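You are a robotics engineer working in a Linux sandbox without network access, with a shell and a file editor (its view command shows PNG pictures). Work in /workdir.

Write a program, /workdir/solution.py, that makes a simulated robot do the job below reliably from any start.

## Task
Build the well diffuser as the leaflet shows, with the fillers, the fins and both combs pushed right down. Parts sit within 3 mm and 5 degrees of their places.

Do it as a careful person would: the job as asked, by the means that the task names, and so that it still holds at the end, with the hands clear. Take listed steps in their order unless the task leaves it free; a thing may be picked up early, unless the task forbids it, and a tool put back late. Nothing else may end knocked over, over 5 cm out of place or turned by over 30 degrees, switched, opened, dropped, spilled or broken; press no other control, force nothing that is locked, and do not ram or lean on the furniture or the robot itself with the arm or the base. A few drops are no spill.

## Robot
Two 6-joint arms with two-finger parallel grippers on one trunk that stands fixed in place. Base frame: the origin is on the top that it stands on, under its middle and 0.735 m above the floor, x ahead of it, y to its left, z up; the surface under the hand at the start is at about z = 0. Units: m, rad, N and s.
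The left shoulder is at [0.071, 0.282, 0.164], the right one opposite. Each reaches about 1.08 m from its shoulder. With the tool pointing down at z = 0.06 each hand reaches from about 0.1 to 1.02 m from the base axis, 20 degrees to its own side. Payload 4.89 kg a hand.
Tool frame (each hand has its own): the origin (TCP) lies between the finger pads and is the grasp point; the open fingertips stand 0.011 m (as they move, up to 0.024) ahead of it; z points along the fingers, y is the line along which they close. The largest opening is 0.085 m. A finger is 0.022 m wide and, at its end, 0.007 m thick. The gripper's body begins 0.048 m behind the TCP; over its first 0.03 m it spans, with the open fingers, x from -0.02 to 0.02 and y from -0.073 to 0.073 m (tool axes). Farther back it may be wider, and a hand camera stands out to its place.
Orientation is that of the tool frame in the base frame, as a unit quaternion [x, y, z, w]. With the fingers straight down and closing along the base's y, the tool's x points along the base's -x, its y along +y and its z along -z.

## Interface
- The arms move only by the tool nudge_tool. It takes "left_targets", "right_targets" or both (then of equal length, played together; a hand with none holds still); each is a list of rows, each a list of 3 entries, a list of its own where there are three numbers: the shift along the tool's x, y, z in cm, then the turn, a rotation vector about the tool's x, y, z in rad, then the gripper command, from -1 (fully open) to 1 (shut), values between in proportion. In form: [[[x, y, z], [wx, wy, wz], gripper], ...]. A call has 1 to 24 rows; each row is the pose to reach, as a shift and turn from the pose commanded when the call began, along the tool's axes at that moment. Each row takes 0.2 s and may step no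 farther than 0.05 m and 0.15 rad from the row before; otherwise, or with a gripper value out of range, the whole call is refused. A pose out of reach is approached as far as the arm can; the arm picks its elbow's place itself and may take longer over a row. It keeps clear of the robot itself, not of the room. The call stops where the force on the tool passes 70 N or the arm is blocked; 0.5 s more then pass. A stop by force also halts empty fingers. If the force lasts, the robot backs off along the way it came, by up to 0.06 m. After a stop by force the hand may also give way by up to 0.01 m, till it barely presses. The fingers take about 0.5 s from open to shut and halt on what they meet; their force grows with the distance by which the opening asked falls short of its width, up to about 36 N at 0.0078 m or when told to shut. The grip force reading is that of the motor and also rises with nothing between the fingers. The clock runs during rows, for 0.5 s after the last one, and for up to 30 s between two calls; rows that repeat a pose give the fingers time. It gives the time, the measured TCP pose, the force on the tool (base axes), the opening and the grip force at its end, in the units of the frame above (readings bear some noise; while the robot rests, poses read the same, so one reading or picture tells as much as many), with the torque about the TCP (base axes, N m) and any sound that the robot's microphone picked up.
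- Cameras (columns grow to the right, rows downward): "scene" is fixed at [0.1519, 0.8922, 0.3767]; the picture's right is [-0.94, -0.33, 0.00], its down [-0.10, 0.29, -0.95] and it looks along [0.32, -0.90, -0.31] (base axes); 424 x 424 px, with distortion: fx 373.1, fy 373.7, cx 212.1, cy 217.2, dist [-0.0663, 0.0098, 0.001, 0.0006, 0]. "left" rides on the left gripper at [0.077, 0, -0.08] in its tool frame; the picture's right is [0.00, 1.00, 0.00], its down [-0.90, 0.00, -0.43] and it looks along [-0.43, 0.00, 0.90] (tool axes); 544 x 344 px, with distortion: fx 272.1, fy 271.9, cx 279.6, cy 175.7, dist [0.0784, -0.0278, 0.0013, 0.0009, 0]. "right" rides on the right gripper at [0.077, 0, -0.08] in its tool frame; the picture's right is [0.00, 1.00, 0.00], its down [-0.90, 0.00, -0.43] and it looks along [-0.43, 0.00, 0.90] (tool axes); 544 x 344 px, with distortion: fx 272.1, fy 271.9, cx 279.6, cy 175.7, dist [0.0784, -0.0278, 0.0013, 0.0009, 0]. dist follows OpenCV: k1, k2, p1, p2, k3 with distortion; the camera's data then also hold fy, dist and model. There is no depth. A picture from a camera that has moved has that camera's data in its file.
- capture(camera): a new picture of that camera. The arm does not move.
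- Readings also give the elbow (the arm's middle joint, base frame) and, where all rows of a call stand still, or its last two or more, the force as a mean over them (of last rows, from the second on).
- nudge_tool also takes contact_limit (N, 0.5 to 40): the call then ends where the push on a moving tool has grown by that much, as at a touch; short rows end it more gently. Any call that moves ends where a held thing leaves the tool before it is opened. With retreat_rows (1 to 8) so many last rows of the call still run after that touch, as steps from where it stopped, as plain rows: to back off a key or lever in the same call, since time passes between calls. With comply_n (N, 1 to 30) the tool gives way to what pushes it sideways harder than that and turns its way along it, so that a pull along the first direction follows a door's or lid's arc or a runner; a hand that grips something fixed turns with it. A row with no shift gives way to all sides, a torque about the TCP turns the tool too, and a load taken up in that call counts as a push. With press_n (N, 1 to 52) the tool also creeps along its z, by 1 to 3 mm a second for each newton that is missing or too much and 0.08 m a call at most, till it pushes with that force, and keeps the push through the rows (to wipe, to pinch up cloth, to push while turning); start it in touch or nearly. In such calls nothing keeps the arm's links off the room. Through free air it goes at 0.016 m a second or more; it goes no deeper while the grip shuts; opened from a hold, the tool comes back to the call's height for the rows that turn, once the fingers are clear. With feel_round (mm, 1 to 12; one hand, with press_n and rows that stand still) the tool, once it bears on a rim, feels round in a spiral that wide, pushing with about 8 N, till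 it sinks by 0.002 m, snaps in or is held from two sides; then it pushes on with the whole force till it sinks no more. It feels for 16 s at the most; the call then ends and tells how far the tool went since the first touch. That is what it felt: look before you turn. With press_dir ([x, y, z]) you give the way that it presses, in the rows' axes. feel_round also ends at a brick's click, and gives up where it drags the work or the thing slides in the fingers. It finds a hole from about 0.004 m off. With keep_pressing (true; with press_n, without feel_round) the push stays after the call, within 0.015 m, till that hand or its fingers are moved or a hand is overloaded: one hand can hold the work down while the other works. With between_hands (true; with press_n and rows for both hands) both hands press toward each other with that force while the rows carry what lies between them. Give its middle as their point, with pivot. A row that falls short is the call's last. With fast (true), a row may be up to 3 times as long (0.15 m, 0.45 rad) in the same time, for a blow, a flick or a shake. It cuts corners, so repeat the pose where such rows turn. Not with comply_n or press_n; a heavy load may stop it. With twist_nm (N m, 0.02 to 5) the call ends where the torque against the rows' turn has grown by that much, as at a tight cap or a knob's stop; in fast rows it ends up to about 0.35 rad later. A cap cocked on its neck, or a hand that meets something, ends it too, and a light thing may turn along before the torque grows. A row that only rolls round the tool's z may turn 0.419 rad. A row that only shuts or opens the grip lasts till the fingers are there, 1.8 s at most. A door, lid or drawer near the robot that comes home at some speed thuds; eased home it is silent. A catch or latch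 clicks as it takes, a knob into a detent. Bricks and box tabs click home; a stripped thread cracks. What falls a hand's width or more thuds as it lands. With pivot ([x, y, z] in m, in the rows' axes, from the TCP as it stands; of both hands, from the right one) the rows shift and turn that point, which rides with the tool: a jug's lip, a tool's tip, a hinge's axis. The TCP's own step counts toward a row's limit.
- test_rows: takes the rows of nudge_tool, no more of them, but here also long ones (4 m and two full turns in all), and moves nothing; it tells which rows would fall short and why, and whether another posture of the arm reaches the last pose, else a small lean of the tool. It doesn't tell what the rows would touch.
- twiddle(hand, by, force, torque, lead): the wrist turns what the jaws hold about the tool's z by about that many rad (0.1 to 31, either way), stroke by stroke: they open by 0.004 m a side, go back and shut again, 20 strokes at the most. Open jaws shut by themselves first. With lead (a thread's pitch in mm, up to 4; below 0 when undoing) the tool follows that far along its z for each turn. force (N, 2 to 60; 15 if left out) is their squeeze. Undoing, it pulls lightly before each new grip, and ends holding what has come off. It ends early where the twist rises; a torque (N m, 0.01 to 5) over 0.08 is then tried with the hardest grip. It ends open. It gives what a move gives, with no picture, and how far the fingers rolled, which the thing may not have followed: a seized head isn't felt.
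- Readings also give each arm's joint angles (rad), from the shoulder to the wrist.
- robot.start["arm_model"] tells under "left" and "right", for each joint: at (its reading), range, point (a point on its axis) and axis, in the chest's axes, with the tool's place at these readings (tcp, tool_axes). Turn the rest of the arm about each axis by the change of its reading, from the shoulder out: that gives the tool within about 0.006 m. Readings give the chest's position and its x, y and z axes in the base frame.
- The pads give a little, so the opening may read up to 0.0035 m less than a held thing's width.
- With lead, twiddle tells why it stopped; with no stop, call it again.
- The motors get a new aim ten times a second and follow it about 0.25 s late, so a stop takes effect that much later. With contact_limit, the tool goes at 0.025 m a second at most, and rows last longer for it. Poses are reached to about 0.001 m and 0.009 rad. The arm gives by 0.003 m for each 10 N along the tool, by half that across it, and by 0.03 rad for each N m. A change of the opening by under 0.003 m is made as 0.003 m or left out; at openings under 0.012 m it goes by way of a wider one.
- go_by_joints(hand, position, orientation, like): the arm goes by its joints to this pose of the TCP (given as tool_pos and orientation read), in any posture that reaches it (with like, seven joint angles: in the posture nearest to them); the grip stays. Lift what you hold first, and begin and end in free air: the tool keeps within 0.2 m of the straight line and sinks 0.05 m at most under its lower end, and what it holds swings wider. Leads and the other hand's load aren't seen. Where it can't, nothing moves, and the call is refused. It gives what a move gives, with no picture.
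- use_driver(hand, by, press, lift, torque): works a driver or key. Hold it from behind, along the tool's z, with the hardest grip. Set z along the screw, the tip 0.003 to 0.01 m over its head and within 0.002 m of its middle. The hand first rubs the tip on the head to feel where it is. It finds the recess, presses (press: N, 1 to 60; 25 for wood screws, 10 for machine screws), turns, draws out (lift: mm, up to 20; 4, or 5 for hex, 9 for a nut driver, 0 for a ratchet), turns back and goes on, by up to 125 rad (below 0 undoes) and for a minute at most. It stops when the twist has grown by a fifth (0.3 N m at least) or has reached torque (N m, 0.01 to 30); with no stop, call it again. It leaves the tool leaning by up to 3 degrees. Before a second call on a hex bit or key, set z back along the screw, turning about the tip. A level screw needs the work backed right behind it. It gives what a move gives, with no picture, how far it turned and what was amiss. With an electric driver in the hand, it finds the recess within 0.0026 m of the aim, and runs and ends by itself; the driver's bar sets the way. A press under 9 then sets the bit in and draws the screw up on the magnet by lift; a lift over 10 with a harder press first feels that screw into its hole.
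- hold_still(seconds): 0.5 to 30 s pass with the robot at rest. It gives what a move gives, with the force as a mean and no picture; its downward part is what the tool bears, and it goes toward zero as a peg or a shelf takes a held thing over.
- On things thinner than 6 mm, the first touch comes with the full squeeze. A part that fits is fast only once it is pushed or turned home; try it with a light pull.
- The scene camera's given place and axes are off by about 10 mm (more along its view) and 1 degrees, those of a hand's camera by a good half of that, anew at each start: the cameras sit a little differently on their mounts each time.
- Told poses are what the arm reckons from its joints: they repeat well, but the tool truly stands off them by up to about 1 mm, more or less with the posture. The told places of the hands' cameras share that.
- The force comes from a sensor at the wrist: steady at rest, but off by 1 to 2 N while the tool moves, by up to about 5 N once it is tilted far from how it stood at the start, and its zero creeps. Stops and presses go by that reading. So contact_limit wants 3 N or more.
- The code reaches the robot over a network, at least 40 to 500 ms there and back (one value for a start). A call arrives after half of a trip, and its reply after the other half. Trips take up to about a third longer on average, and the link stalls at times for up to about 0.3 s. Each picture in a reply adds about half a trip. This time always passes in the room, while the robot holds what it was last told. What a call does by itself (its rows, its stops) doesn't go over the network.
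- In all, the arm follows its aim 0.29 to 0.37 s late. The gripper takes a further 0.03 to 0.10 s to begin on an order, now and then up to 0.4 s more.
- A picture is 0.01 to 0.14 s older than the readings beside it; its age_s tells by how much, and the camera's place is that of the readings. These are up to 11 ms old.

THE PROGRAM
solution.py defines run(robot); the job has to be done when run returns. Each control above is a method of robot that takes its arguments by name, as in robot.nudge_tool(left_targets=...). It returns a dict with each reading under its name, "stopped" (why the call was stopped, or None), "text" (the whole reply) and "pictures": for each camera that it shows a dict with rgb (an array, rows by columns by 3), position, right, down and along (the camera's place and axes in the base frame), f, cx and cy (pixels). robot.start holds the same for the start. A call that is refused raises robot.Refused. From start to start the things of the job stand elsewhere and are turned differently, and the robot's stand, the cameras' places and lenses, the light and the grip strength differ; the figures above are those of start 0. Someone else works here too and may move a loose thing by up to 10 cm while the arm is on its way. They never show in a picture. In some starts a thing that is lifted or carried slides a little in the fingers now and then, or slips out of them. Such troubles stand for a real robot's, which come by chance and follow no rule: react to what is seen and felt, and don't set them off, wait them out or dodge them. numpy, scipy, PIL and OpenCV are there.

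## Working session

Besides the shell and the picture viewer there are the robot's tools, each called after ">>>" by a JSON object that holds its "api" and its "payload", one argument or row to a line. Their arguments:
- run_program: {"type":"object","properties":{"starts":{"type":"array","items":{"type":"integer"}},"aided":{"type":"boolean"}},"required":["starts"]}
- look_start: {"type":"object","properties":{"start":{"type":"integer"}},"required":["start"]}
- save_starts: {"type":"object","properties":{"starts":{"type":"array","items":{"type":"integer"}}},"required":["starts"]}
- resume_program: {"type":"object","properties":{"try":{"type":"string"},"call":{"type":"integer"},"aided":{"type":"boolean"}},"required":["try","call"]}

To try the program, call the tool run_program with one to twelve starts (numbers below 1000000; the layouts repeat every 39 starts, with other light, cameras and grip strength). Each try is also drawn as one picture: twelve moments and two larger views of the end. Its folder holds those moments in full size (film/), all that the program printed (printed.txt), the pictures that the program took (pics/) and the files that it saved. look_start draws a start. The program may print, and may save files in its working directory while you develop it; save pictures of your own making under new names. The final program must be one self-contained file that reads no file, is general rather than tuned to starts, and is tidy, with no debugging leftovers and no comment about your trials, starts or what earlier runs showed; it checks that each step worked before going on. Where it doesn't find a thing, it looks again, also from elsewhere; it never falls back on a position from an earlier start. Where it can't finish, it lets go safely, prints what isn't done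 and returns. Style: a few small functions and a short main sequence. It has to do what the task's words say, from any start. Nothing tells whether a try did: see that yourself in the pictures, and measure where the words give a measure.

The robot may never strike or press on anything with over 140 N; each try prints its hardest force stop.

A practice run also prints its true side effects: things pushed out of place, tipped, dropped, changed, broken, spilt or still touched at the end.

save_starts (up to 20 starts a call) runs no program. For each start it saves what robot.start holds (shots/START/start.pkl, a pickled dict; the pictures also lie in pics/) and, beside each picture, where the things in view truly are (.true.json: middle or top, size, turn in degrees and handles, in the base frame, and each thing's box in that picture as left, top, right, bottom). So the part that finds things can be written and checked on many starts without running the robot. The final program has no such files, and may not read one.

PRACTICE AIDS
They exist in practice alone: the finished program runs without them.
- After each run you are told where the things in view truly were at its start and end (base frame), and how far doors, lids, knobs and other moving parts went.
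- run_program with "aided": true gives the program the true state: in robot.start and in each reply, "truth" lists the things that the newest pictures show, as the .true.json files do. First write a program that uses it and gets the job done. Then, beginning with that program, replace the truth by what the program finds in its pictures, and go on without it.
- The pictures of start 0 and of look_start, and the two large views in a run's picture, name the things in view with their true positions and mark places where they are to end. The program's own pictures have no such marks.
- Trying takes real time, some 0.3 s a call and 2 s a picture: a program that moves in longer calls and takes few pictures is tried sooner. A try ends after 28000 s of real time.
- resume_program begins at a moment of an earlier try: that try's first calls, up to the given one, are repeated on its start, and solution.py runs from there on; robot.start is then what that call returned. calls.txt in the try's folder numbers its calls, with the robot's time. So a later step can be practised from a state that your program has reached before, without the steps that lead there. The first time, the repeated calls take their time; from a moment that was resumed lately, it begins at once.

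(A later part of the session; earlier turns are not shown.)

>>> {"api": "run_program", "payload": {
  "starts": [321,322,323,324,325,326,327,328,329,330,331,332]
}}

```text
start 321: the program ran to its end; ended at 1069 s after 666 calls; force stops 0; side effects: none; picture: runs/079_start321/film.png
truly, at the start (base frame, m): grooved backboard middle [0.333, -0.001, 0.016], turned -86.0 degrees; low well filler middle [0.147, -0.047, 0.012], turned -60.0 degrees; low well filler middle [0.185, -0.193, 0.012], turned -93.0 degrees; middling well filler middle [0.21, -0.321, 0.018], turned -85.0 degrees; middling well filler middle [0.355, -0.21, 0.018], turned -101.0 degrees; high well filler middle [0.397, -0.285, 0.024], turned -80.0 degrees; plywood fin middle [0.389, 0.404, 0.045], turned 19.0 degrees; plywood fin middle [0.398, 0.377, 0.045], turned 19.0 degrees; plywood fin middle [0.408, 0.351, 0.045], turned 19.0 degrees; plywood fin middle [0.417, 0.324, 0.045], turned 19.0 degrees; plywood fin middle [0.426, 0.298, 0.045], turned 19.0 degrees; plywood fin middle [0.436, 0.272, 0.045], turned 19.0 degrees; plywood fin middle [0.445, 0.245, 0.045], turned 19.0 degrees; plywood fin middle [0.454, 0.219, 0.045], turned 19.0 degrees; walnut comb middle [0.304, -0.419, 0.04], turned 25.0 degrees; walnut comb middle [0.319, -0.451, 0.04], turned 25.0 degrees
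truly, at the end (base frame, m): grooved backboard middle [0.327, 0.0, 0.016], turned -86.0 degrees; low well filler middle [0.334, -0.102, 0.03], turned -86.0 degrees; low well filler middle [0.321, 0.102, 0.03], turned -86.0 degrees; middling well filler middle [0.325, 0.034, 0.036], turned -86.0 degrees; middling well filler middle [0.329, -0.034, 0.036], turned -86.0 degrees; high well filler middle [0.327, -0.001, 0.042], turned -86.0 degrees; plywood fin middle [0.32, 0.118, 0.045], turned 4.0 degrees; plywood fin middle [0.322, 0.084, 0.045], turned 4.0 degrees; plywood fin middle [0.324, 0.05, 0.045], turned 4.0 degrees; plywood fin middle [0.326, 0.016, 0.045], turned 4.0 degrees; plywood fin middle [0.329, -0.017, 0.045], turned 4.0 degrees; plywood fin middle [0.331, -0.052, 0.045], turned 4.0 degrees; plywood fin middle [0.333, -0.085, 0.045], turned 4.0 degrees; plywood fin middle [0.335, -0.119, 0.045], turned 4.0 degrees; walnut comb middle [0.381, 0.003, 0.05], turned -86.0 degrees; walnut comb middle [0.273, -0.004, 0.05], turned -86.0 degrees

start 322: the program ran to its end; ended at 1079 s after 730 calls; force stops 0; side effects: none; picture: runs/079_start322/film.png
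truly, at the start (base frame, m): grooved backboard middle [0.307, -0.15, 0.016], turned 176.0 degrees; low well filler middle [0.275, -0.398, 0.012], turned -85.0 degrees; middling well filler middle [0.229, -0.476, 0.018], turned -68.0 degrees; middling well filler middle [0.262, -0.287, 0.018], turned 84.0 degrees; high well filler middle [0.458, -0.47, 0.024], turned 105.0 degrees; plywood fin middle [0.402, 0.252, 0.045], turned 10.0 degrees; plywood fin middle [0.407, 0.224, 0.045], turned 10.0 degrees; plywood fin middle [0.412, 0.197, 0.045], turned 10.0 degrees; plywood fin middle [0.417, 0.169, 0.045], turned 10.0 degrees; plywood fin middle [0.421, 0.142, 0.045], turned 10.0 degrees; plywood fin middle [0.426, 0.114, 0.045], turned 10.0 degrees; plywood fin middle [0.431, 0.087, 0.045], turned 10.0 degrees; plywood fin middle [0.436, 0.059, 0.045], turned 10.0 degrees; walnut comb middle [0.204, -0.572, 0.04], turned 18.0 degrees; walnut comb middle [0.215, -0.606, 0.04], turned 18.0 degrees; leaflet middle [0.617, -0.196, 0.133], turned -97.0 degrees
truly, at the end (base frame, m): grooved backboard middle [0.307, -0.151, 0.016], turned 176.0 degrees; low well filler middle [0.408, -0.159, 0.03], turned 176.0 degrees; low well filler middle [0.205, -0.144, 0.03], turned -4.0 degrees; middling well filler middle [0.273, -0.149, 0.036], turned -4.0 degrees; middling well filler middle [0.341, -0.153, 0.036], turned 176.0 degrees; high well filler middle [0.307, -0.151, 0.042], turned 176.0 degrees; plywood fin middle [0.188, -0.144, 0.045], turned -94.0 degrees; plywood fin middle [0.222, -0.146, 0.045], turned -94.0 degrees; plywood fin middle [0.256, -0.148, 0.045], turned -94.0 degrees; plywood fin middle [0.29, -0.15, 0.045], turned -94.0 degrees; plywood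 fin middle [0.323, -0.152, 0.045], turned -94.0 degrees; plywood fin middle [0.357, -0.155, 0.045], turned -94.0 degrees; plywood fin middle [0.391, -0.157, 0.045], turned -94.0 degrees; plywood fin middle [0.425, -0.159, 0.045], turned -94.0 degrees; walnut comb middle [0.31, -0.098, 0.05], turned 176.0 degrees; walnut comb middle [0.303, -0.205, 0.05], turned 176.0 degrees

start 323: the program ran to its end; ended at 876 s after 690 calls; force stops 0; side effects: none; picture: runs/079_start323/film.png
truly, at the start (base frame, m): grooved backboard middle [0.262, -0.06, 0.016], turned -121.0 degrees; low well filler middle [0.059, -0.115, 0.012], turned 60.0 degrees; low well filler middle [0.142, -0.274, 0.012], turned -64.0 degrees; middling well filler middle [0.219, -0.395, 0.018], turned -122.0 degrees; middling well filler middle [0.385, -0.281, 0.018], turned -108.0 degrees; high well filler middle [0.402, -0.357, 0.024], turned -102.0 degrees; plywood fin middle [0.308, 0.338, 0.045], turned 22.0 degrees; plywood fin middle [0.318, 0.313, 0.045], turned 22.0 degrees; plywood fin middle [0.329, 0.287, 0.045], turned 22.0 degrees; plywood fin middle [0.339, 0.261, 0.045], turned 22.0 degrees; plywood fin middle [0.35, 0.235, 0.045], turned 22.0 degrees; plywood fin middle [0.36, 0.209, 0.045], turned 22.0 degrees; plywood fin middle [0.371, 0.183, 0.045], turned 22.0 degrees; plywood fin middle [0.381, 0.157, 0.045], turned 22.0 degrees; walnut comb middle [0.302, -0.484, 0.04], turned 2.0 degrees; walnut comb middle [0.303, -0.52, 0.04], turned 2.0 degrees
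truly, at the end (base frame, m): grooved backboard middle [0.259, -0.057, 0.016], turned -121.0 degrees; low well filler middle [0.206, -0.144, 0.03], turned -121.0 degrees; low well filler middle [0.312, 0.03, 0.03], turned -122.0 degrees; middling well filler middle [0.277, -0.028, 0.036], turned -121.0 degrees; middling well filler middle [0.241, -0.086, 0.036], turned -121.0 degrees; high well filler middle [0.259, -0.057, 0.042], turned 59.0 degrees; plywood fin middle [0.321, 0.045, 0.045], turned -31.0 degrees; plywood fin middle [0.303, 0.016, 0.045], turned -31.0 degrees; plywood fin middle [0.285, -0.013, 0.045], turned -31.0 degrees; plywood fin middle [0.268, -0.042, 0.045], turned -31.0 degrees; plywood fin middle [0.25, -0.071, 0.045], turned -31.0 degrees; plywood fin middle [0.232, -0.101, 0.045], turned -31.0 degrees; plywood fin middle [0.215, -0.13, 0.045], turned -31.0 degrees; plywood fin middle [0.197, -0.159, 0.045], turned -31.0 degrees; walnut comb middle [0.304, -0.085, 0.05], turned -121.0 degrees; walnut comb middle [0.213, -0.029, 0.05], turned -121.0 degrees

start 324: the program ran to its end; ended at 836 s after 673 calls; force stops 0; side effects: none; picture: runs/079_start324/film.png
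truly, at the start (base frame, m): grooved backboard middle [0.319, 0.018, 0.016], turned -170.0 degrees; low well filler middle [0.216, -0.146, 0.012], turned -85.0 degrees; low well filler middle [0.276, -0.206, 0.012], turned -76.0 degrees; middling well filler middle [0.213, -0.283, 0.018], turned -113.0 degrees; middling well filler middle [0.417, -0.126, 0.018], turned -77.0 degrees; high well filler middle [0.419, -0.242, 0.024], turned 72.0 degrees; plywood fin middle [0.344, 0.384, 0.045], turned 4.0 degrees; plywood fin middle [0.346, 0.356, 0.045], turned 4.0 degrees; plywood fin middle [0.348, 0.329, 0.045], turned 4.0 degrees; plywood fin middle [0.35, 0.301, 0.045], turned 4.0 degrees; plywood fin middle [0.352, 0.273, 0.045], turned 4.0 degrees; plywood fin middle [0.354, 0.245, 0.045], turned 4.0 degrees; plywood fin middle [0.356, 0.217, 0.045], turned 4.0 degrees; plywood fin middle [0.358, 0.189, 0.045], turned 4.0 degrees; walnut comb middle [0.411, -0.38, 0.04], turned -34.0 degrees; walnut comb middle [0.391, -0.41, 0.04], turned -34.0 degrees
truly, at the end (base frame, m): grooved backboard middle [0.319, 0.02, 0.016], turned -171.0 degrees; low well filler middle [0.218, 0.003, 0.03], turned 9.0 degrees; low well filler middle [0.419, 0.037, 0.03], turned 9.0 degrees; middling well filler middle [0.352, 0.026, 0.036], turned 9.0 degrees; middling well filler middle [0.285, 0.015, 0.036], turned 9.0 degrees; high well filler middle [0.318, 0.021, 0.042], turned -171.0 degrees; plywood fin middle [0.436, 0.04, 0.045], turned -80.0 degrees; plywood fin middle [0.403, 0.035, 0.045], turned -80.0 degrees; plywood fin middle [0.369, 0.029, 0.045], turned -80.0 degrees; plywood fin middle [0.336, 0.023, 0.045], turned -80.0 degrees; plywood fin middle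 [0.302, 0.018, 0.045], turned -80.0 degrees; plywood fin middle [0.269, 0.012, 0.045], turned -81.0 degrees; plywood fin middle [0.235, 0.006, 0.045], turned -80.0 degrees; plywood fin middle [0.202, 0.001, 0.045], turned -80.0 degrees; walnut comb middle [0.328, -0.033, 0.05], turned 10.0 degrees; walnut comb middle [0.31, 0.074, 0.05], turned 10.0 degrees

start 325: the program ran to its end; ended at 906 s after 660 calls; force stops 0; side effects: none; picture: runs/079_start325/film.png
truly, at the start (base frame, m): grooved backboard middle [0.346, 0.043, 0.016], turned -180.0 degrees; low well filler middle [0.281, -0.075, 0.012], turned -95.0 degrees; low well filler middle [0.289, -0.204, 0.012], turned -107.0 degrees; middling well filler middle [0.166, -0.187, 0.018], turned -118.0 degrees; middling well filler middle [0.413, -0.096, 0.018], turned -93.0 degrees; high well filler middle [0.408, -0.203, 0.024], turned -119.0 degrees; plywood fin middle [0.388, 0.506, 0.045], turned 14.0 degrees; plywood fin middle [0.395, 0.479, 0.045], turned 14.0 degrees; plywood fin middle [0.402, 0.451, 0.045], turned 14.0 degrees; plywood fin middle [0.408, 0.424, 0.045], turned 14.0 degrees; plywood fin middle [0.415, 0.397, 0.045], turned 14.0 degrees; plywood fin middle [0.422, 0.37, 0.045], turned 14.0 degrees; plywood fin middle [0.429, 0.343, 0.045], turned 14.0 degrees; plywood fin middle [0.435, 0.316, 0.045], turned 14.0 degrees; walnut comb middle [0.333, -0.296, 0.04], turned -2.0 degrees; walnut comb middle [0.332, -0.332, 0.04], turned -2.0 degrees
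truly, at the end (base frame, m): grooved backboard middle [0.346, 0.045, 0.016], turned -180.0 degrees; low well filler middle [0.244, 0.045, 0.03], turned 0.0 degrees; low well filler middle [0.447, 0.045, 0.03], turned 0.0 degrees; middling well filler middle [0.379, 0.045, 0.036], turned 0.0 degrees; middling well filler middle [0.311, 0.044, 0.036], turned 0.0 degrees; high well filler middle [0.345, 0.045, 0.042], turned 0.0 degrees; plywood fin middle [0.465, 0.045, 0.045], turned -90.0 degrees; plywood fin middle [0.431, 0.045, 0.045], turned -90.0 degrees; plywood fin middle [0.397, 0.045, 0.045], turned -90.0 degrees; plywood fin middle [0.363, 0.045, 0.045], turned -90.0 degrees; plywood fin middle [0.329, 0.045, 0.045], turned -90.0 degrees; plywood fin middle [0.295, 0.045, 0.045], turned -90.0 degrees; plywood fin middle [0.261, 0.045, 0.045], turned -90.0 degrees; plywood fin middle [0.226, 0.044, 0.045], turned -90.0 degrees; walnut comb middle [0.346, -0.009, 0.05], turned 0.0 degrees; walnut comb middle [0.346, 0.099, 0.05], turned -180.0 degrees

start 326: the program ran to its end; ended at 695 s after 499 calls; force stops 0; side effects: none; picture: runs/079_start326/film.png
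truly, at the start (base frame, m): grooved backboard middle [0.426, 0.036, 0.016], turned -92.0 degrees; low well filler middle [0.188, -0.039, 0.012], turned -89.0 degrees; low well filler middle [0.279, -0.16, 0.012], turned -139.0 degrees; middling well filler middle [0.467, -0.17, 0.018], turned -105.0 degrees; high well filler middle [0.431, -0.258, 0.024], turned -121.0 degrees; plywood fin middle [0.473, 0.404, 0.045], turned -30.0 degrees; plywood fin middle [0.459, 0.379, 0.045], turned -30.0 degrees; plywood fin middle [0.445, 0.355, 0.045], turned -30.0 degrees; plywood fin middle [0.431, 0.331, 0.045], turned -30.0 degrees; plywood fin middle [0.417, 0.306, 0.045], turned -30.0 degrees; plywood fin middle [0.404, 0.282, 0.045], turned -30.0 degrees; plywood fin middle [0.39, 0.258, 0.045], turned -30.0 degrees; plywood fin middle [0.376, 0.234, 0.045], turned -30.0 degrees; walnut comb middle [0.38, -0.382, 0.04], turned -17.0 degrees; walnut comb middle [0.369, -0.416, 0.04], turned -17.0 degrees; leaflet middle [0.659, -0.023, 0.133], turned -95.0 degrees
truly, at the end (base frame, m): grooved backboard middle [0.425, 0.036, 0.016], turned -93.0 degrees; low well filler middle [0.429, 0.138, 0.03], turned -93.0 degrees; middling well filler middle [0.426, 0.07, 0.036], turned -93.0 degrees; plywood fin middle [0.473, 0.404, 0.045], turned -30.0 degrees; plywood fin middle [0.459, 0.379, 0.045], turned -30.0 degrees; plywood fin middle [0.445, 0.355, 0.045], turned -30.0 degrees; plywood fin middle [0.431, 0.331, 0.045], turned -30.0 degrees; plywood fin middle [0.418, 0.308, 0.045], turned -30.0 degrees; plywood fin middle [0.404, 0.297, 0.056], turned -30.0 degrees; plywood fin middle [0.419, -0.083, 0.045], turned -3.0 degrees; walnut comb middle [0.38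, -0.382, 0.04], turned -17.0 degrees; walnut comb middle [0.369, -0.416, 0.04], turned -17.0 degrees; two-inch tile block middle [0.385, 0.763, 0.025], turned -97.0 degrees; one-inch tile block middle [0.398, 0.846, 0.013], turned -104.0 degrees; three-inch tile block middle [0.463, 0.756, 0.038], turned -96.0 degrees; maple sample middle [0.339, -0.744, 0.008], turned -102.0 degrees
Not finished: the fin is out of reach. Still to go in: fin, fin, fin, fin, fin, fin, comb, comb

start 327: the program ran to its end; ended at 1091 s after 733 calls; force stops 0; side effects: none; picture: runs/079_start327/film.png
truly, at the start (base frame, m): grooved backboard middle [0.257, 0.029, 0.016], turned 161.0 degrees; low well filler middle [0.159, -0.159, 0.012], turned -117.0 degrees; low well filler middle [0.168, -0.247, 0.012], turned -84.0 degrees; middling well filler middle [0.191, -0.353, 0.018], turned -130.0 degrees; middling well filler middle [0.396, -0.155, 0.018], turned -109.0 degrees; high well filler middle [0.424, -0.279, 0.024], turned -84.0 degrees; plywood fin middle [0.29, 0.388, 0.045], turned 12.0 degrees; plywood fin middle [0.296, 0.361, 0.045], turned 12.0 degrees; plywood fin middle [0.301, 0.333, 0.045], turned 12.0 degrees; plywood fin middle [0.307, 0.306, 0.045], turned 12.0 degrees; plywood fin middle [0.313, 0.278, 0.045], turned 12.0 degrees; plywood fin middle [0.318, 0.251, 0.045], turned 12.0 degrees; plywood fin middle [0.324, 0.224, 0.045], turned 12.0 degrees; plywood fin middle [0.33, 0.196, 0.045], turned 12.0 degrees; walnut comb middle [0.387, -0.419, 0.04], turned -14.0 degrees; walnut comb middle [0.378, -0.454, 0.04], turned -14.0 degrees
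truly, at the end (base frame, m): grooved backboard middle [0.258, 0.029, 0.016], turned 160.0 degrees; low well filler middle [0.353, -0.005, 0.03], turned -20.0 degrees; low well filler middle [0.162, 0.063, 0.03], turned -20.0 degrees; middling well filler middle [0.226, 0.04, 0.036], turned 161.0 degrees; middling well filler middle [0.29, 0.018, 0.036], turned 161.0 degrees; high well filler middle [0.258, 0.029, 0.042], turned -19.0 degrees; plywood fin middle [0.146, 0.069, 0.045], turned 71.0 degrees; plywood fin middle [0.178, 0.058, 0.045], turned 71.0 degrees; plywood fin middle [0.21, 0.046, 0.045], turned -109.0 degrees; plywood fin middle [0.242, 0.035, 0.045], turned -109.0 degrees; plywood fin middle [0.274, 0.023, 0.045], turned -109.0 degrees; plywood fin middle [0.306, 0.012, 0.045], turned -110.0 degrees; plywood fin middle [0.338, 0.001, 0.045], turned -109.0 degrees; plywood fin middle [0.37, -0.011, 0.045], turned -110.0 degrees; walnut comb middle [0.276, 0.08, 0.05], turned -20.0 degrees; walnut comb middle [0.24, -0.022, 0.05], turned -20.0 degrees

start 328: the program ran to its end; ended at 878 s after 661 calls; force stops 0; side effects: none; picture: runs/079_start328/film.png
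truly, at the start (base frame, m): grooved backboard middle [0.369, 0.117, 0.016], turned 156.0 degrees; low well filler middle [0.362, -0.059, 0.012], turned -69.0 degrees; low well filler middle [0.288, -0.156, 0.012], turned -101.0 degrees; middling well filler middle [0.155, -0.167, 0.018], turned -78.0 degrees; middling well filler middle [0.412, -0.151, 0.018], turned -72.0 degrees; high well filler middle [0.543, -0.202, 0.024], turned -73.0 degrees; plywood fin middle [0.369, 0.529, 0.045], turned -12.0 degrees; plywood fin middle [0.363, 0.502, 0.045], turned -12.0 degrees; plywood fin middle [0.357, 0.474, 0.045], turned -12.0 degrees; plywood fin middle [0.351, 0.447, 0.045], turned -12.0 degrees; plywood fin middle [0.345, 0.419, 0.045], turned -12.0 degrees; plywood fin middle [0.34, 0.392, 0.045], turned -12.0 degrees; plywood fin middle [0.334, 0.365, 0.045], turned -12.0 degrees; plywood fin middle [0.328, 0.337, 0.045], turned -12.0 degrees; walnut comb middle [0.294, -0.313, 0.04], turned -20.0 degrees; walnut comb middle [0.282, -0.347, 0.04], turned -20.0 degrees
truly, at the end (base frame, m): grooved backboard middle [0.369, 0.117, 0.016], turned 156.0 degrees; low well filler middle [0.463, 0.076, 0.03], turned -23.0 degrees; low well filler middle [0.276, 0.158, 0.03], turned -23.0 degrees; middling well filler middle [0.338, 0.131, 0.036], turned -23.0 degrees; middling well filler middle [0.4, 0.104, 0.036], turned -23.0 degrees; high well filler middle [0.37, 0.117, 0.042], turned -23.0 degrees; plywood fin middle [0.26, 0.164, 0.045], turned -113.0 degrees; plywood fin middle [0.291, 0.151, 0.045], turned -113.0 degrees; plywood fin middle [0.322, 0.138, 0.045], turned -113.0 degrees; plywood fin middle [0.354, 0.124, 0.045], turned -113.0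 degrees; plywood fin middle [0.385, 0.111, 0.045], turned -113.0 degrees; plywood fin middle [0.416, 0.097, 0.045], turned -113.0 degrees; plywood fin middle [0.447, 0.084, 0.045], turned -113.0 degrees; plywood fin middle [0.478, 0.07, 0.045], turned -113.0 degrees; walnut comb middle [0.391, 0.167, 0.05], turned 157.0 degrees; walnut comb middle [0.348, 0.068, 0.05], turned -23.0 degrees

start 329: the program ran to its end; ended at 1058 s after 707 calls; force stops 0; side effects: none; picture: runs/079_start329/film.png
truly, at the start (base frame, m): grooved backboard middle [0.218, -0.068, 0.016], turned -150.0 degrees; low well filler middle [0.261, -0.237, 0.012], turned -85.0 degrees; low well filler middle [0.217, -0.34, 0.012], turned -105.0 degrees; middling well filler middle [0.111, -0.266, 0.018], turned -111.0 degrees; middling well filler middle [0.411, -0.275, 0.018], turned -82.0 degrees; high well filler middle [0.371, -0.373, 0.024], turned 64.0 degrees; plywood fin middle [0.4, 0.353, 0.045], turned -15.0 degrees; plywood fin middle [0.393, 0.325, 0.045], turned -15.0 degrees; plywood fin middle [0.386, 0.298, 0.045], turned -15.0 degrees; plywood fin middle [0.379, 0.271, 0.045], turned -15.0 degrees; plywood fin middle [0.372, 0.244, 0.045], turned -15.0 degrees; plywood fin middle [0.365, 0.217, 0.045], turned -15.0 degrees; plywood fin middle [0.357, 0.19, 0.045], turned -15.0 degrees; plywood fin middle [0.35, 0.163, 0.045], turned -15.0 degrees; walnut comb middle [0.343, -0.478, 0.04], turned -2.0 degrees; walnut comb middle [0.341, -0.514, 0.04], turned -2.0 degrees
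truly, at the end (base frame, m): grooved backboard middle [0.217, -0.066, 0.016], turned -150.0 degrees; low well filler middle [0.129, -0.118, 0.03], turned 30.0 degrees; low well filler middle [0.305, -0.016, 0.03], turned 30.0 degrees; middling well filler middle [0.187, -0.084, 0.036], turned -150.0 degrees; middling well filler middle [0.246, -0.049, 0.036], turned 30.0 degrees; high well filler middle [0.217, -0.066, 0.042], turned 30.0 degrees; plywood fin middle [0.319, -0.006, 0.045], turned -60.0 degrees; plywood fin middle [0.29, -0.023, 0.045], turned -60.0 degrees; plywood fin middle [0.261, -0.041, 0.045], turned -60.0 degrees; plywood fin middle [0.231, -0.058, 0.045], turned -60.0 degrees; plywood fin middle [0.202, -0.075, 0.045], turned -60.0 degrees; plywood fin middle [0.173, -0.092, 0.045], turned -60.0 degrees; plywood fin middle [0.143, -0.109, 0.045], turned -60.0 degrees; plywood fin middle [0.114, -0.126, 0.045], turned -60.0 degrees; walnut comb middle [0.244, -0.113, 0.05], turned 30.0 degrees; walnut comb middle [0.189, -0.02, 0.05], turned 30.0 degrees

start 330: the program ran to its end; ended at 981 s after 691 calls; force stops 0; side effects: none; picture: runs/079_start330/film.png
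truly, at the start (base frame, m): grooved backboard middle [0.289, 0.098, 0.016], turned 19.0 degrees; low well filler middle [0.212, -0.071, 0.012], turned -87.0 degrees; low well filler middle [0.223, -0.152, 0.012], turned -118.0 degrees; middling well filler middle [0.212, -0.24, 0.018], turned -93.0 degrees; middling well filler middle [0.382, -0.135, 0.018], turned 2.0 degrees; high well filler middle [0.5, -0.214, 0.024], turned -84.0 degrees; plywood fin middle [0.336, 0.515, 0.045], turned 7.0 degrees; plywood fin middle [0.34, 0.487, 0.045], turned 7.0 degrees; plywood fin middle [0.343, 0.459, 0.045], turned 7.0 degrees; plywood fin middle [0.347, 0.432, 0.045], turned 7.0 degrees; plywood fin middle [0.35, 0.404, 0.045], turned 7.0 degrees; plywood fin middle [0.354, 0.376, 0.045], turned 7.0 degrees; plywood fin middle [0.357, 0.348, 0.045], turned 7.0 degrees; plywood fin middle [0.361, 0.321, 0.045], turned 7.0 degrees; walnut comb middle [0.442, -0.27, 0.04], turned -4.0 degrees; walnut comb middle [0.44, -0.306, 0.04], turned -4.0 degrees
truly, at the end (base frame, m): grooved backboard middle [0.289, 0.099, 0.016], turned 19.0 degrees; low well filler middle [0.193, 0.065, 0.03], turned 19.0 degrees; low well filler middle [0.385, 0.132, 0.03], turned 19.0 degrees; middling well filler middle [0.321, 0.11, 0.036], turned 19.0 degrees; middling well filler middle [0.257, 0.087, 0.036], turned 19.0 degrees; high well filler middle [0.289, 0.099, 0.042], turned 19.0 degrees; plywood fin middle [0.401, 0.138, 0.045], turned -71.0 degrees; plywood fin middle [0.369, 0.127, 0.045], turned -71.0 degrees; plywood fin middle [0.337, 0.116, 0.045], turned -71.0 degrees; plywood fin middle [0.305, 0.105, 0.045], turned -71.0 degrees; plywood fin middle [0.273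, 0.094, 0.045], turned -71.0 degrees; plywood fin middle [0.241, 0.082, 0.045], turned -71.0 degrees; plywood fin middle [0.209, 0.071, 0.045], turned -71.0 degrees; plywood fin middle [0.177, 0.06, 0.045], turned -71.0 degrees; walnut comb middle [0.307, 0.048, 0.05], turned 19.0 degrees; walnut comb middle [0.271, 0.15, 0.05], turned 19.0 degrees

start 331: the program ran to its end; ended at 864 s after 670 calls; force stops 0; side effects: none; picture: runs/079_start331/film.png
truly, at the start (base frame, m): grooved backboard middle [0.344, -0.523, 0.016], turned 90.0 degrees; low well filler middle [0.087, -0.595, 0.012], turned -90.0 degrees; low well filler middle [0.137, -0.697, 0.012], turned -131.0 degrees; middling well filler middle [0.076, -0.807, 0.018], turned -90.0 degrees; middling well filler middle [0.33, -0.761, 0.018], turned -107.0 degrees; high well filler middle [0.349, -0.825, 0.024], turned -82.0 degrees; plywood fin middle [0.247, -0.091, 0.045], turned 0.0 degrees; plywood fin middle [0.247, -0.119, 0.045], turned 0.0 degrees; plywood fin middle [0.247, -0.147, 0.045], turned 0.0 degrees; plywood fin middle [0.247, -0.175, 0.045], turned 0.0 degrees; plywood fin middle [0.246, -0.203, 0.045], turned 0.0 degrees; plywood fin middle [0.246, -0.231, 0.045], turned 0.0 degrees; plywood fin middle [0.246, -0.259, 0.045], turned 0.0 degrees; plywood fin middle [0.246, -0.287, 0.045], turned 0.0 degrees; walnut comb middle [0.109, -0.905, 0.04], turned -7.0 degrees; walnut comb middle [0.105, -0.941, 0.04], turned -7.0 degrees
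truly, at the end (base frame, m): grooved backboard middle [0.34, -0.522, 0.016], turned 90.0 degrees; low well filler middle [0.34, -0.624, 0.03], turned -90.0 degrees; low well filler middle [0.34, -0.42, 0.03], turned -90.0 degrees; middling well filler middle [0.34, -0.488, 0.036], turned 90.0 degrees; middling well filler middle [0.34, -0.556, 0.036], turned -90.0 degrees; high well filler middle [0.34, -0.522, 0.042], turned -90.0 degrees; plywood fin middle [0.34, -0.403, 0.045], turned 0.0 degrees; plywood fin middle [0.34, -0.437, 0.045], turned 0.0 degrees; plywood fin middle [0.34, -0.471, 0.045], turned 0.0 degrees; plywood fin middle [0.34, -0.505, 0.045], turned 0.0 degrees; plywood fin middle [0.34, -0.539, 0.045], turned 0.0 degrees; plywood fin middle [0.34, -0.573, 0.045], turned 0.0 degrees; plywood fin middle [0.341, -0.607, 0.045], turned 0.0 degrees; plywood fin middle [0.341, -0.641, 0.045], turned 0.0 degrees; walnut comb middle [0.394, -0.522, 0.05], turned 90.0 degrees; walnut comb middle [0.286, -0.522, 0.05], turned 90.0 degrees

start 332: the program ran to its end; ended at 1026 s after 709 calls; force stops 0; side effects: none; picture: runs/079_start332/film.png
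truly, at the start (base frame, m): grooved backboard middle [0.312, 0.107, 0.016], turned -3.0 degrees; low well filler middle [0.263, -0.057, 0.012], turned 33.0 degrees; low well filler middle [0.301, -0.157, 0.012], turned -90.0 degrees; middling well filler middle [0.145, -0.161, 0.018], turned -77.0 degrees; middling well filler middle [0.427, -0.12, 0.018], turned -75.0 degrees; high well filler middle [0.421, -0.231, 0.024], turned 131.0 degrees; plywood fin middle [0.29, 0.48, 0.045], turned 21.0 degrees; plywood fin middle [0.3, 0.454, 0.045], turned 21.0 degrees; plywood fin middle [0.309, 0.428, 0.045], turned 21.0 degrees; plywood fin middle [0.319, 0.402, 0.045], turned 21.0 degrees; plywood fin middle [0.329, 0.375, 0.045], turned 21.0 degrees; plywood fin middle [0.339, 0.349, 0.045], turned 21.0 degrees; plywood fin middle [0.349, 0.323, 0.045], turned 21.0 degrees; plywood fin middle [0.359, 0.297, 0.045], turned 21.0 degrees; walnut comb middle [0.294, -0.331, 0.04], turned 1.0 degrees; walnut comb middle [0.295, -0.367, 0.04], turned 1.0 degrees
truly, at the end (base frame, m): grooved backboard middle [0.312, 0.107, 0.016], turned -3.0 degrees; low well filler middle [0.414, 0.102, 0.03], turned -3.0 degrees; low well filler middle [0.21, 0.112, 0.03], turned -3.0 degrees; middling well filler middle [0.278, 0.109, 0.036], turned -3.0 degrees; middling well filler middle [0.346, 0.105, 0.036], turned -3.0 degrees; high well filler middle [0.312, 0.107, 0.042], turned 177.0 degrees; plywood fin middle [0.193, 0.114, 0.045], turned -93.0 degrees; plywood fin middle [0.227, 0.112, 0.045], turned -93.0 degrees; plywood fin middle [0.261, 0.11, 0.045], turned -93.0 degrees; plywood fin middle [0.295, 0.108, 0.045], turned -93.0 degrees; plywood fin middle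 [0.329, 0.107, 0.045], turned -93.0 degrees; plywood fin middle [0.363, 0.105, 0.045], turned -93.0 degrees; plywood fin middle [0.397, 0.103, 0.045], turned -93.0 degrees; plywood fin middle [0.431, 0.101, 0.045], turned -93.0 degrees; walnut comb middle [0.315, 0.161, 0.05], turned 177.0 degrees; walnut comb middle [0.31, 0.054, 0.05], turned 177.0 degrees
```

```bash
cd /workdir; ls runs/079_start326; cat runs/079_start326/printed.txt; wc -l runs/079_start326/calls.txt; ls runs/079_start326/pics | tail -30
```

```text
calls.txt
film
film.png
pics
printed.txt
solution.py
Not finished: the fin is out of reach. Still to go in: fin, fin, fin, fin, fin, fin, comb, comb
499 runs/079_start326/calls.txt
498_left.json
498_left.png
501_left.json
501_left.png
504_left.json
504_left.png
507_left.json
507_left.png
510_left.json
510_left.png
513_left.json
513_left.png
517_left.json
517_left.png
523_right.json
523_right.png
526_right.json
526_right.png
529_right.json
529_right.png
532_right.json
532_right.png
535_right.json
535_right.png
538_right.json
538_right.png
541_right.json
541_right.png
546_right.json
546_right.png
```

View /workdir/runs/079_start326/film.png

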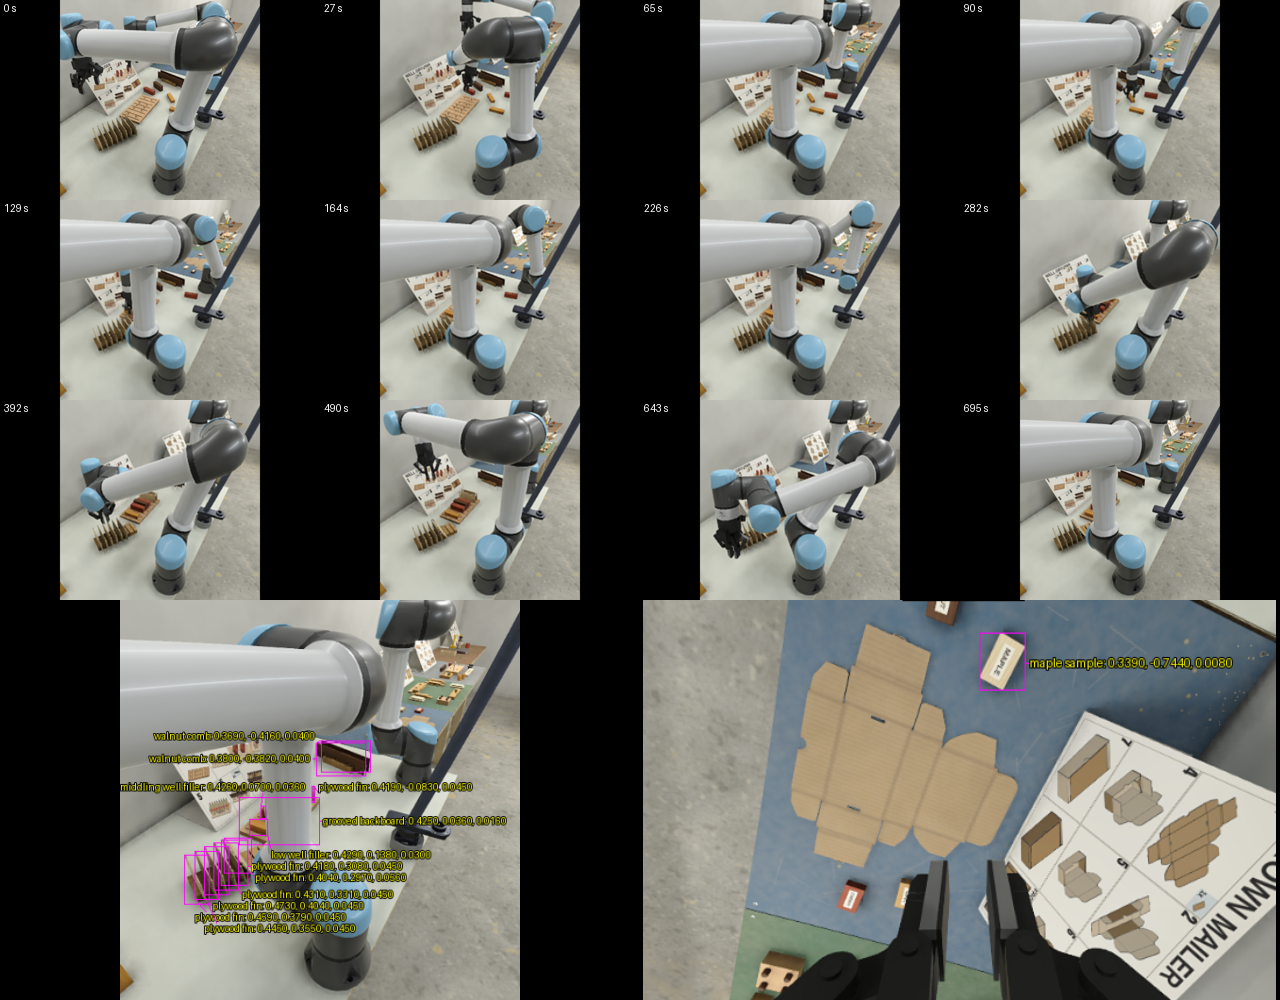

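```bash
cd /workdir; ls runs/079_start326/pics | grep png | tr '\n' ' '; echo; sed -n 245,330p runs/079_start326/calls.txt | cut -c1-170
```

```text
000_left.png 000_right.png 000_scene.png 006_left.png 009_left.png 013_left.png 016_left.png 020_left.png 023_left.png 032_right.png 035_right.png 039_right.png 042_right.png 046_right.png 049_right.png 058_left.png 067_right.png 078_right.png 086_right.png 092_right.png 105_right.png 117_right.png 123_right.png 135_right.png 147_right.png 189_right.png 200_right.png 212_right.png 217_right.png 230_right.png 241_right.png 250_left.png 253_left.png 266_left.png 271_left.png 285_left.png 288_left.png 295_left.png 298_left.png 310_left.png 319_left.png 335_left.png 338_left.png 345_left.png 349_left.png 362_left.png 365_left.png 369_left.png 372_left.png 375_left.png 378_left.png 381_left.png 386_left.png 389_left.png 392_left.png 395_left.png 398_left.png 402_left.png 405_left.png 408_left.png 412_left.png 416_left.png 419_left.png 422_left.png 425_left.png 428_left.png 431_left.png 434_left.png 439_left.png 442_left.png 445_left.png 448_left.png 451_left.png 454_left.png 458_left.png 461_left.png 465_left.png 468_left.png 471_left.png 475_left.png 478_left.png 481_left.png 484_left.png 487_left.png 491_left.png 495_left.png 498_left.png 501_left.png 504_left.png 507_left.png 510_left.png 513_left.png 517_left.png 523_right.png 526_right.png 529_right.png 532_right.png 535_right.png 538_right.png 541_right.png 546_right.png 
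245 311.8 s nudge_tool
246 313.1 s nudge_tool
247 314.4 s nudge_tool
248 316.5 s nudge_tool
249 316.7 s capture
250 317.2 s test_rows
251 319.1 s nudge_tool
252 319.3 s capture
253 319.6 s test_rows
254 321.5 s nudge_tool
255 322.1 s test_rows
256 322.3 s test_rows
257 322.5 s test_rows
258 325.6 s nudge_tool
259 325.8 s capture
260 326.1 s test_rows
261 327.8 s nudge_tool
262 328.0 s capture
263 328.3 s test_rows
264 330.0 s nudge_tool
265 332.4 s nudge_tool
266 333.5 s nudge_tool
267 335.9 s nudge_tool
268 337.2 s nudge_tool
269 338.7 s nudge_tool
270 338.9 s test_rows
271 339.1 s test_rows
272 342.6 s nudge_tool
273 342.8 s capture
274 344.3 s nudge_tool
275 345.4 s nudge_tool
276 346.5 s nudge_tool
277 347.6 s nudge_tool
278 351.6 s nudge_tool
279 353.7 s nudge_tool
280 354.8 s nudge_tool
281 355.0 s capture
282 357.1 s nudge_tool
283 358.2 s nudge_tool
284 359.2 s nudge_tool
285 360.3 s nudge_tool
286 363.4 s nudge_tool
287 366.9 s nudge_tool
288 369.9 s nudge_tool
289 371.4 s nudge_tool
290 373.5 s nudge_tool
291 374.6 s nudge_tool
292 375.8 s nudge_tool
293 377.1 s nudge_tool
294 378.4 s nudge_tool
295 380.4 s nudge_tool
296 380.6 s capture
297 381.2 s test_rows
298 382.9 s nudge_tool
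299 383.1 s capture
300 383.5 s test_rows
301 385.4 s nudge_tool
302 385.8 s test_rows
303 386.0 s test_rows
304 386.2 s test_rows
305 389.3 s nudge_tool
306 389.5 s capture
307 389.9 s test_rows
308 391.7 s nudge_tool
309 391.9 s capture
310 392.3 s test_rows
311 393.9 s nudge_tool
312 396.3 s nudge_tool
313 398.8 s nudge_tool
314 400.1 s nudge_tool
315 401.5 s nudge_tool
316 401.7 s test_rows
317 402.0 s test_rows
318 403.8 s nudge_tool
319 405.1 s nudge_tool
320 405.3 s test_rows
321 407.6 s nudge_tool
322 407.8 s capture
323 408.1 s test_rows
324 410.6 s nudge_tool
325 410.9 s capture
326 411.2 s test_rows
327 414.1 s nudge_tool
328 414.3 s capture
329 414.6 s test_rows
330 418.3 s nudge_tool
```

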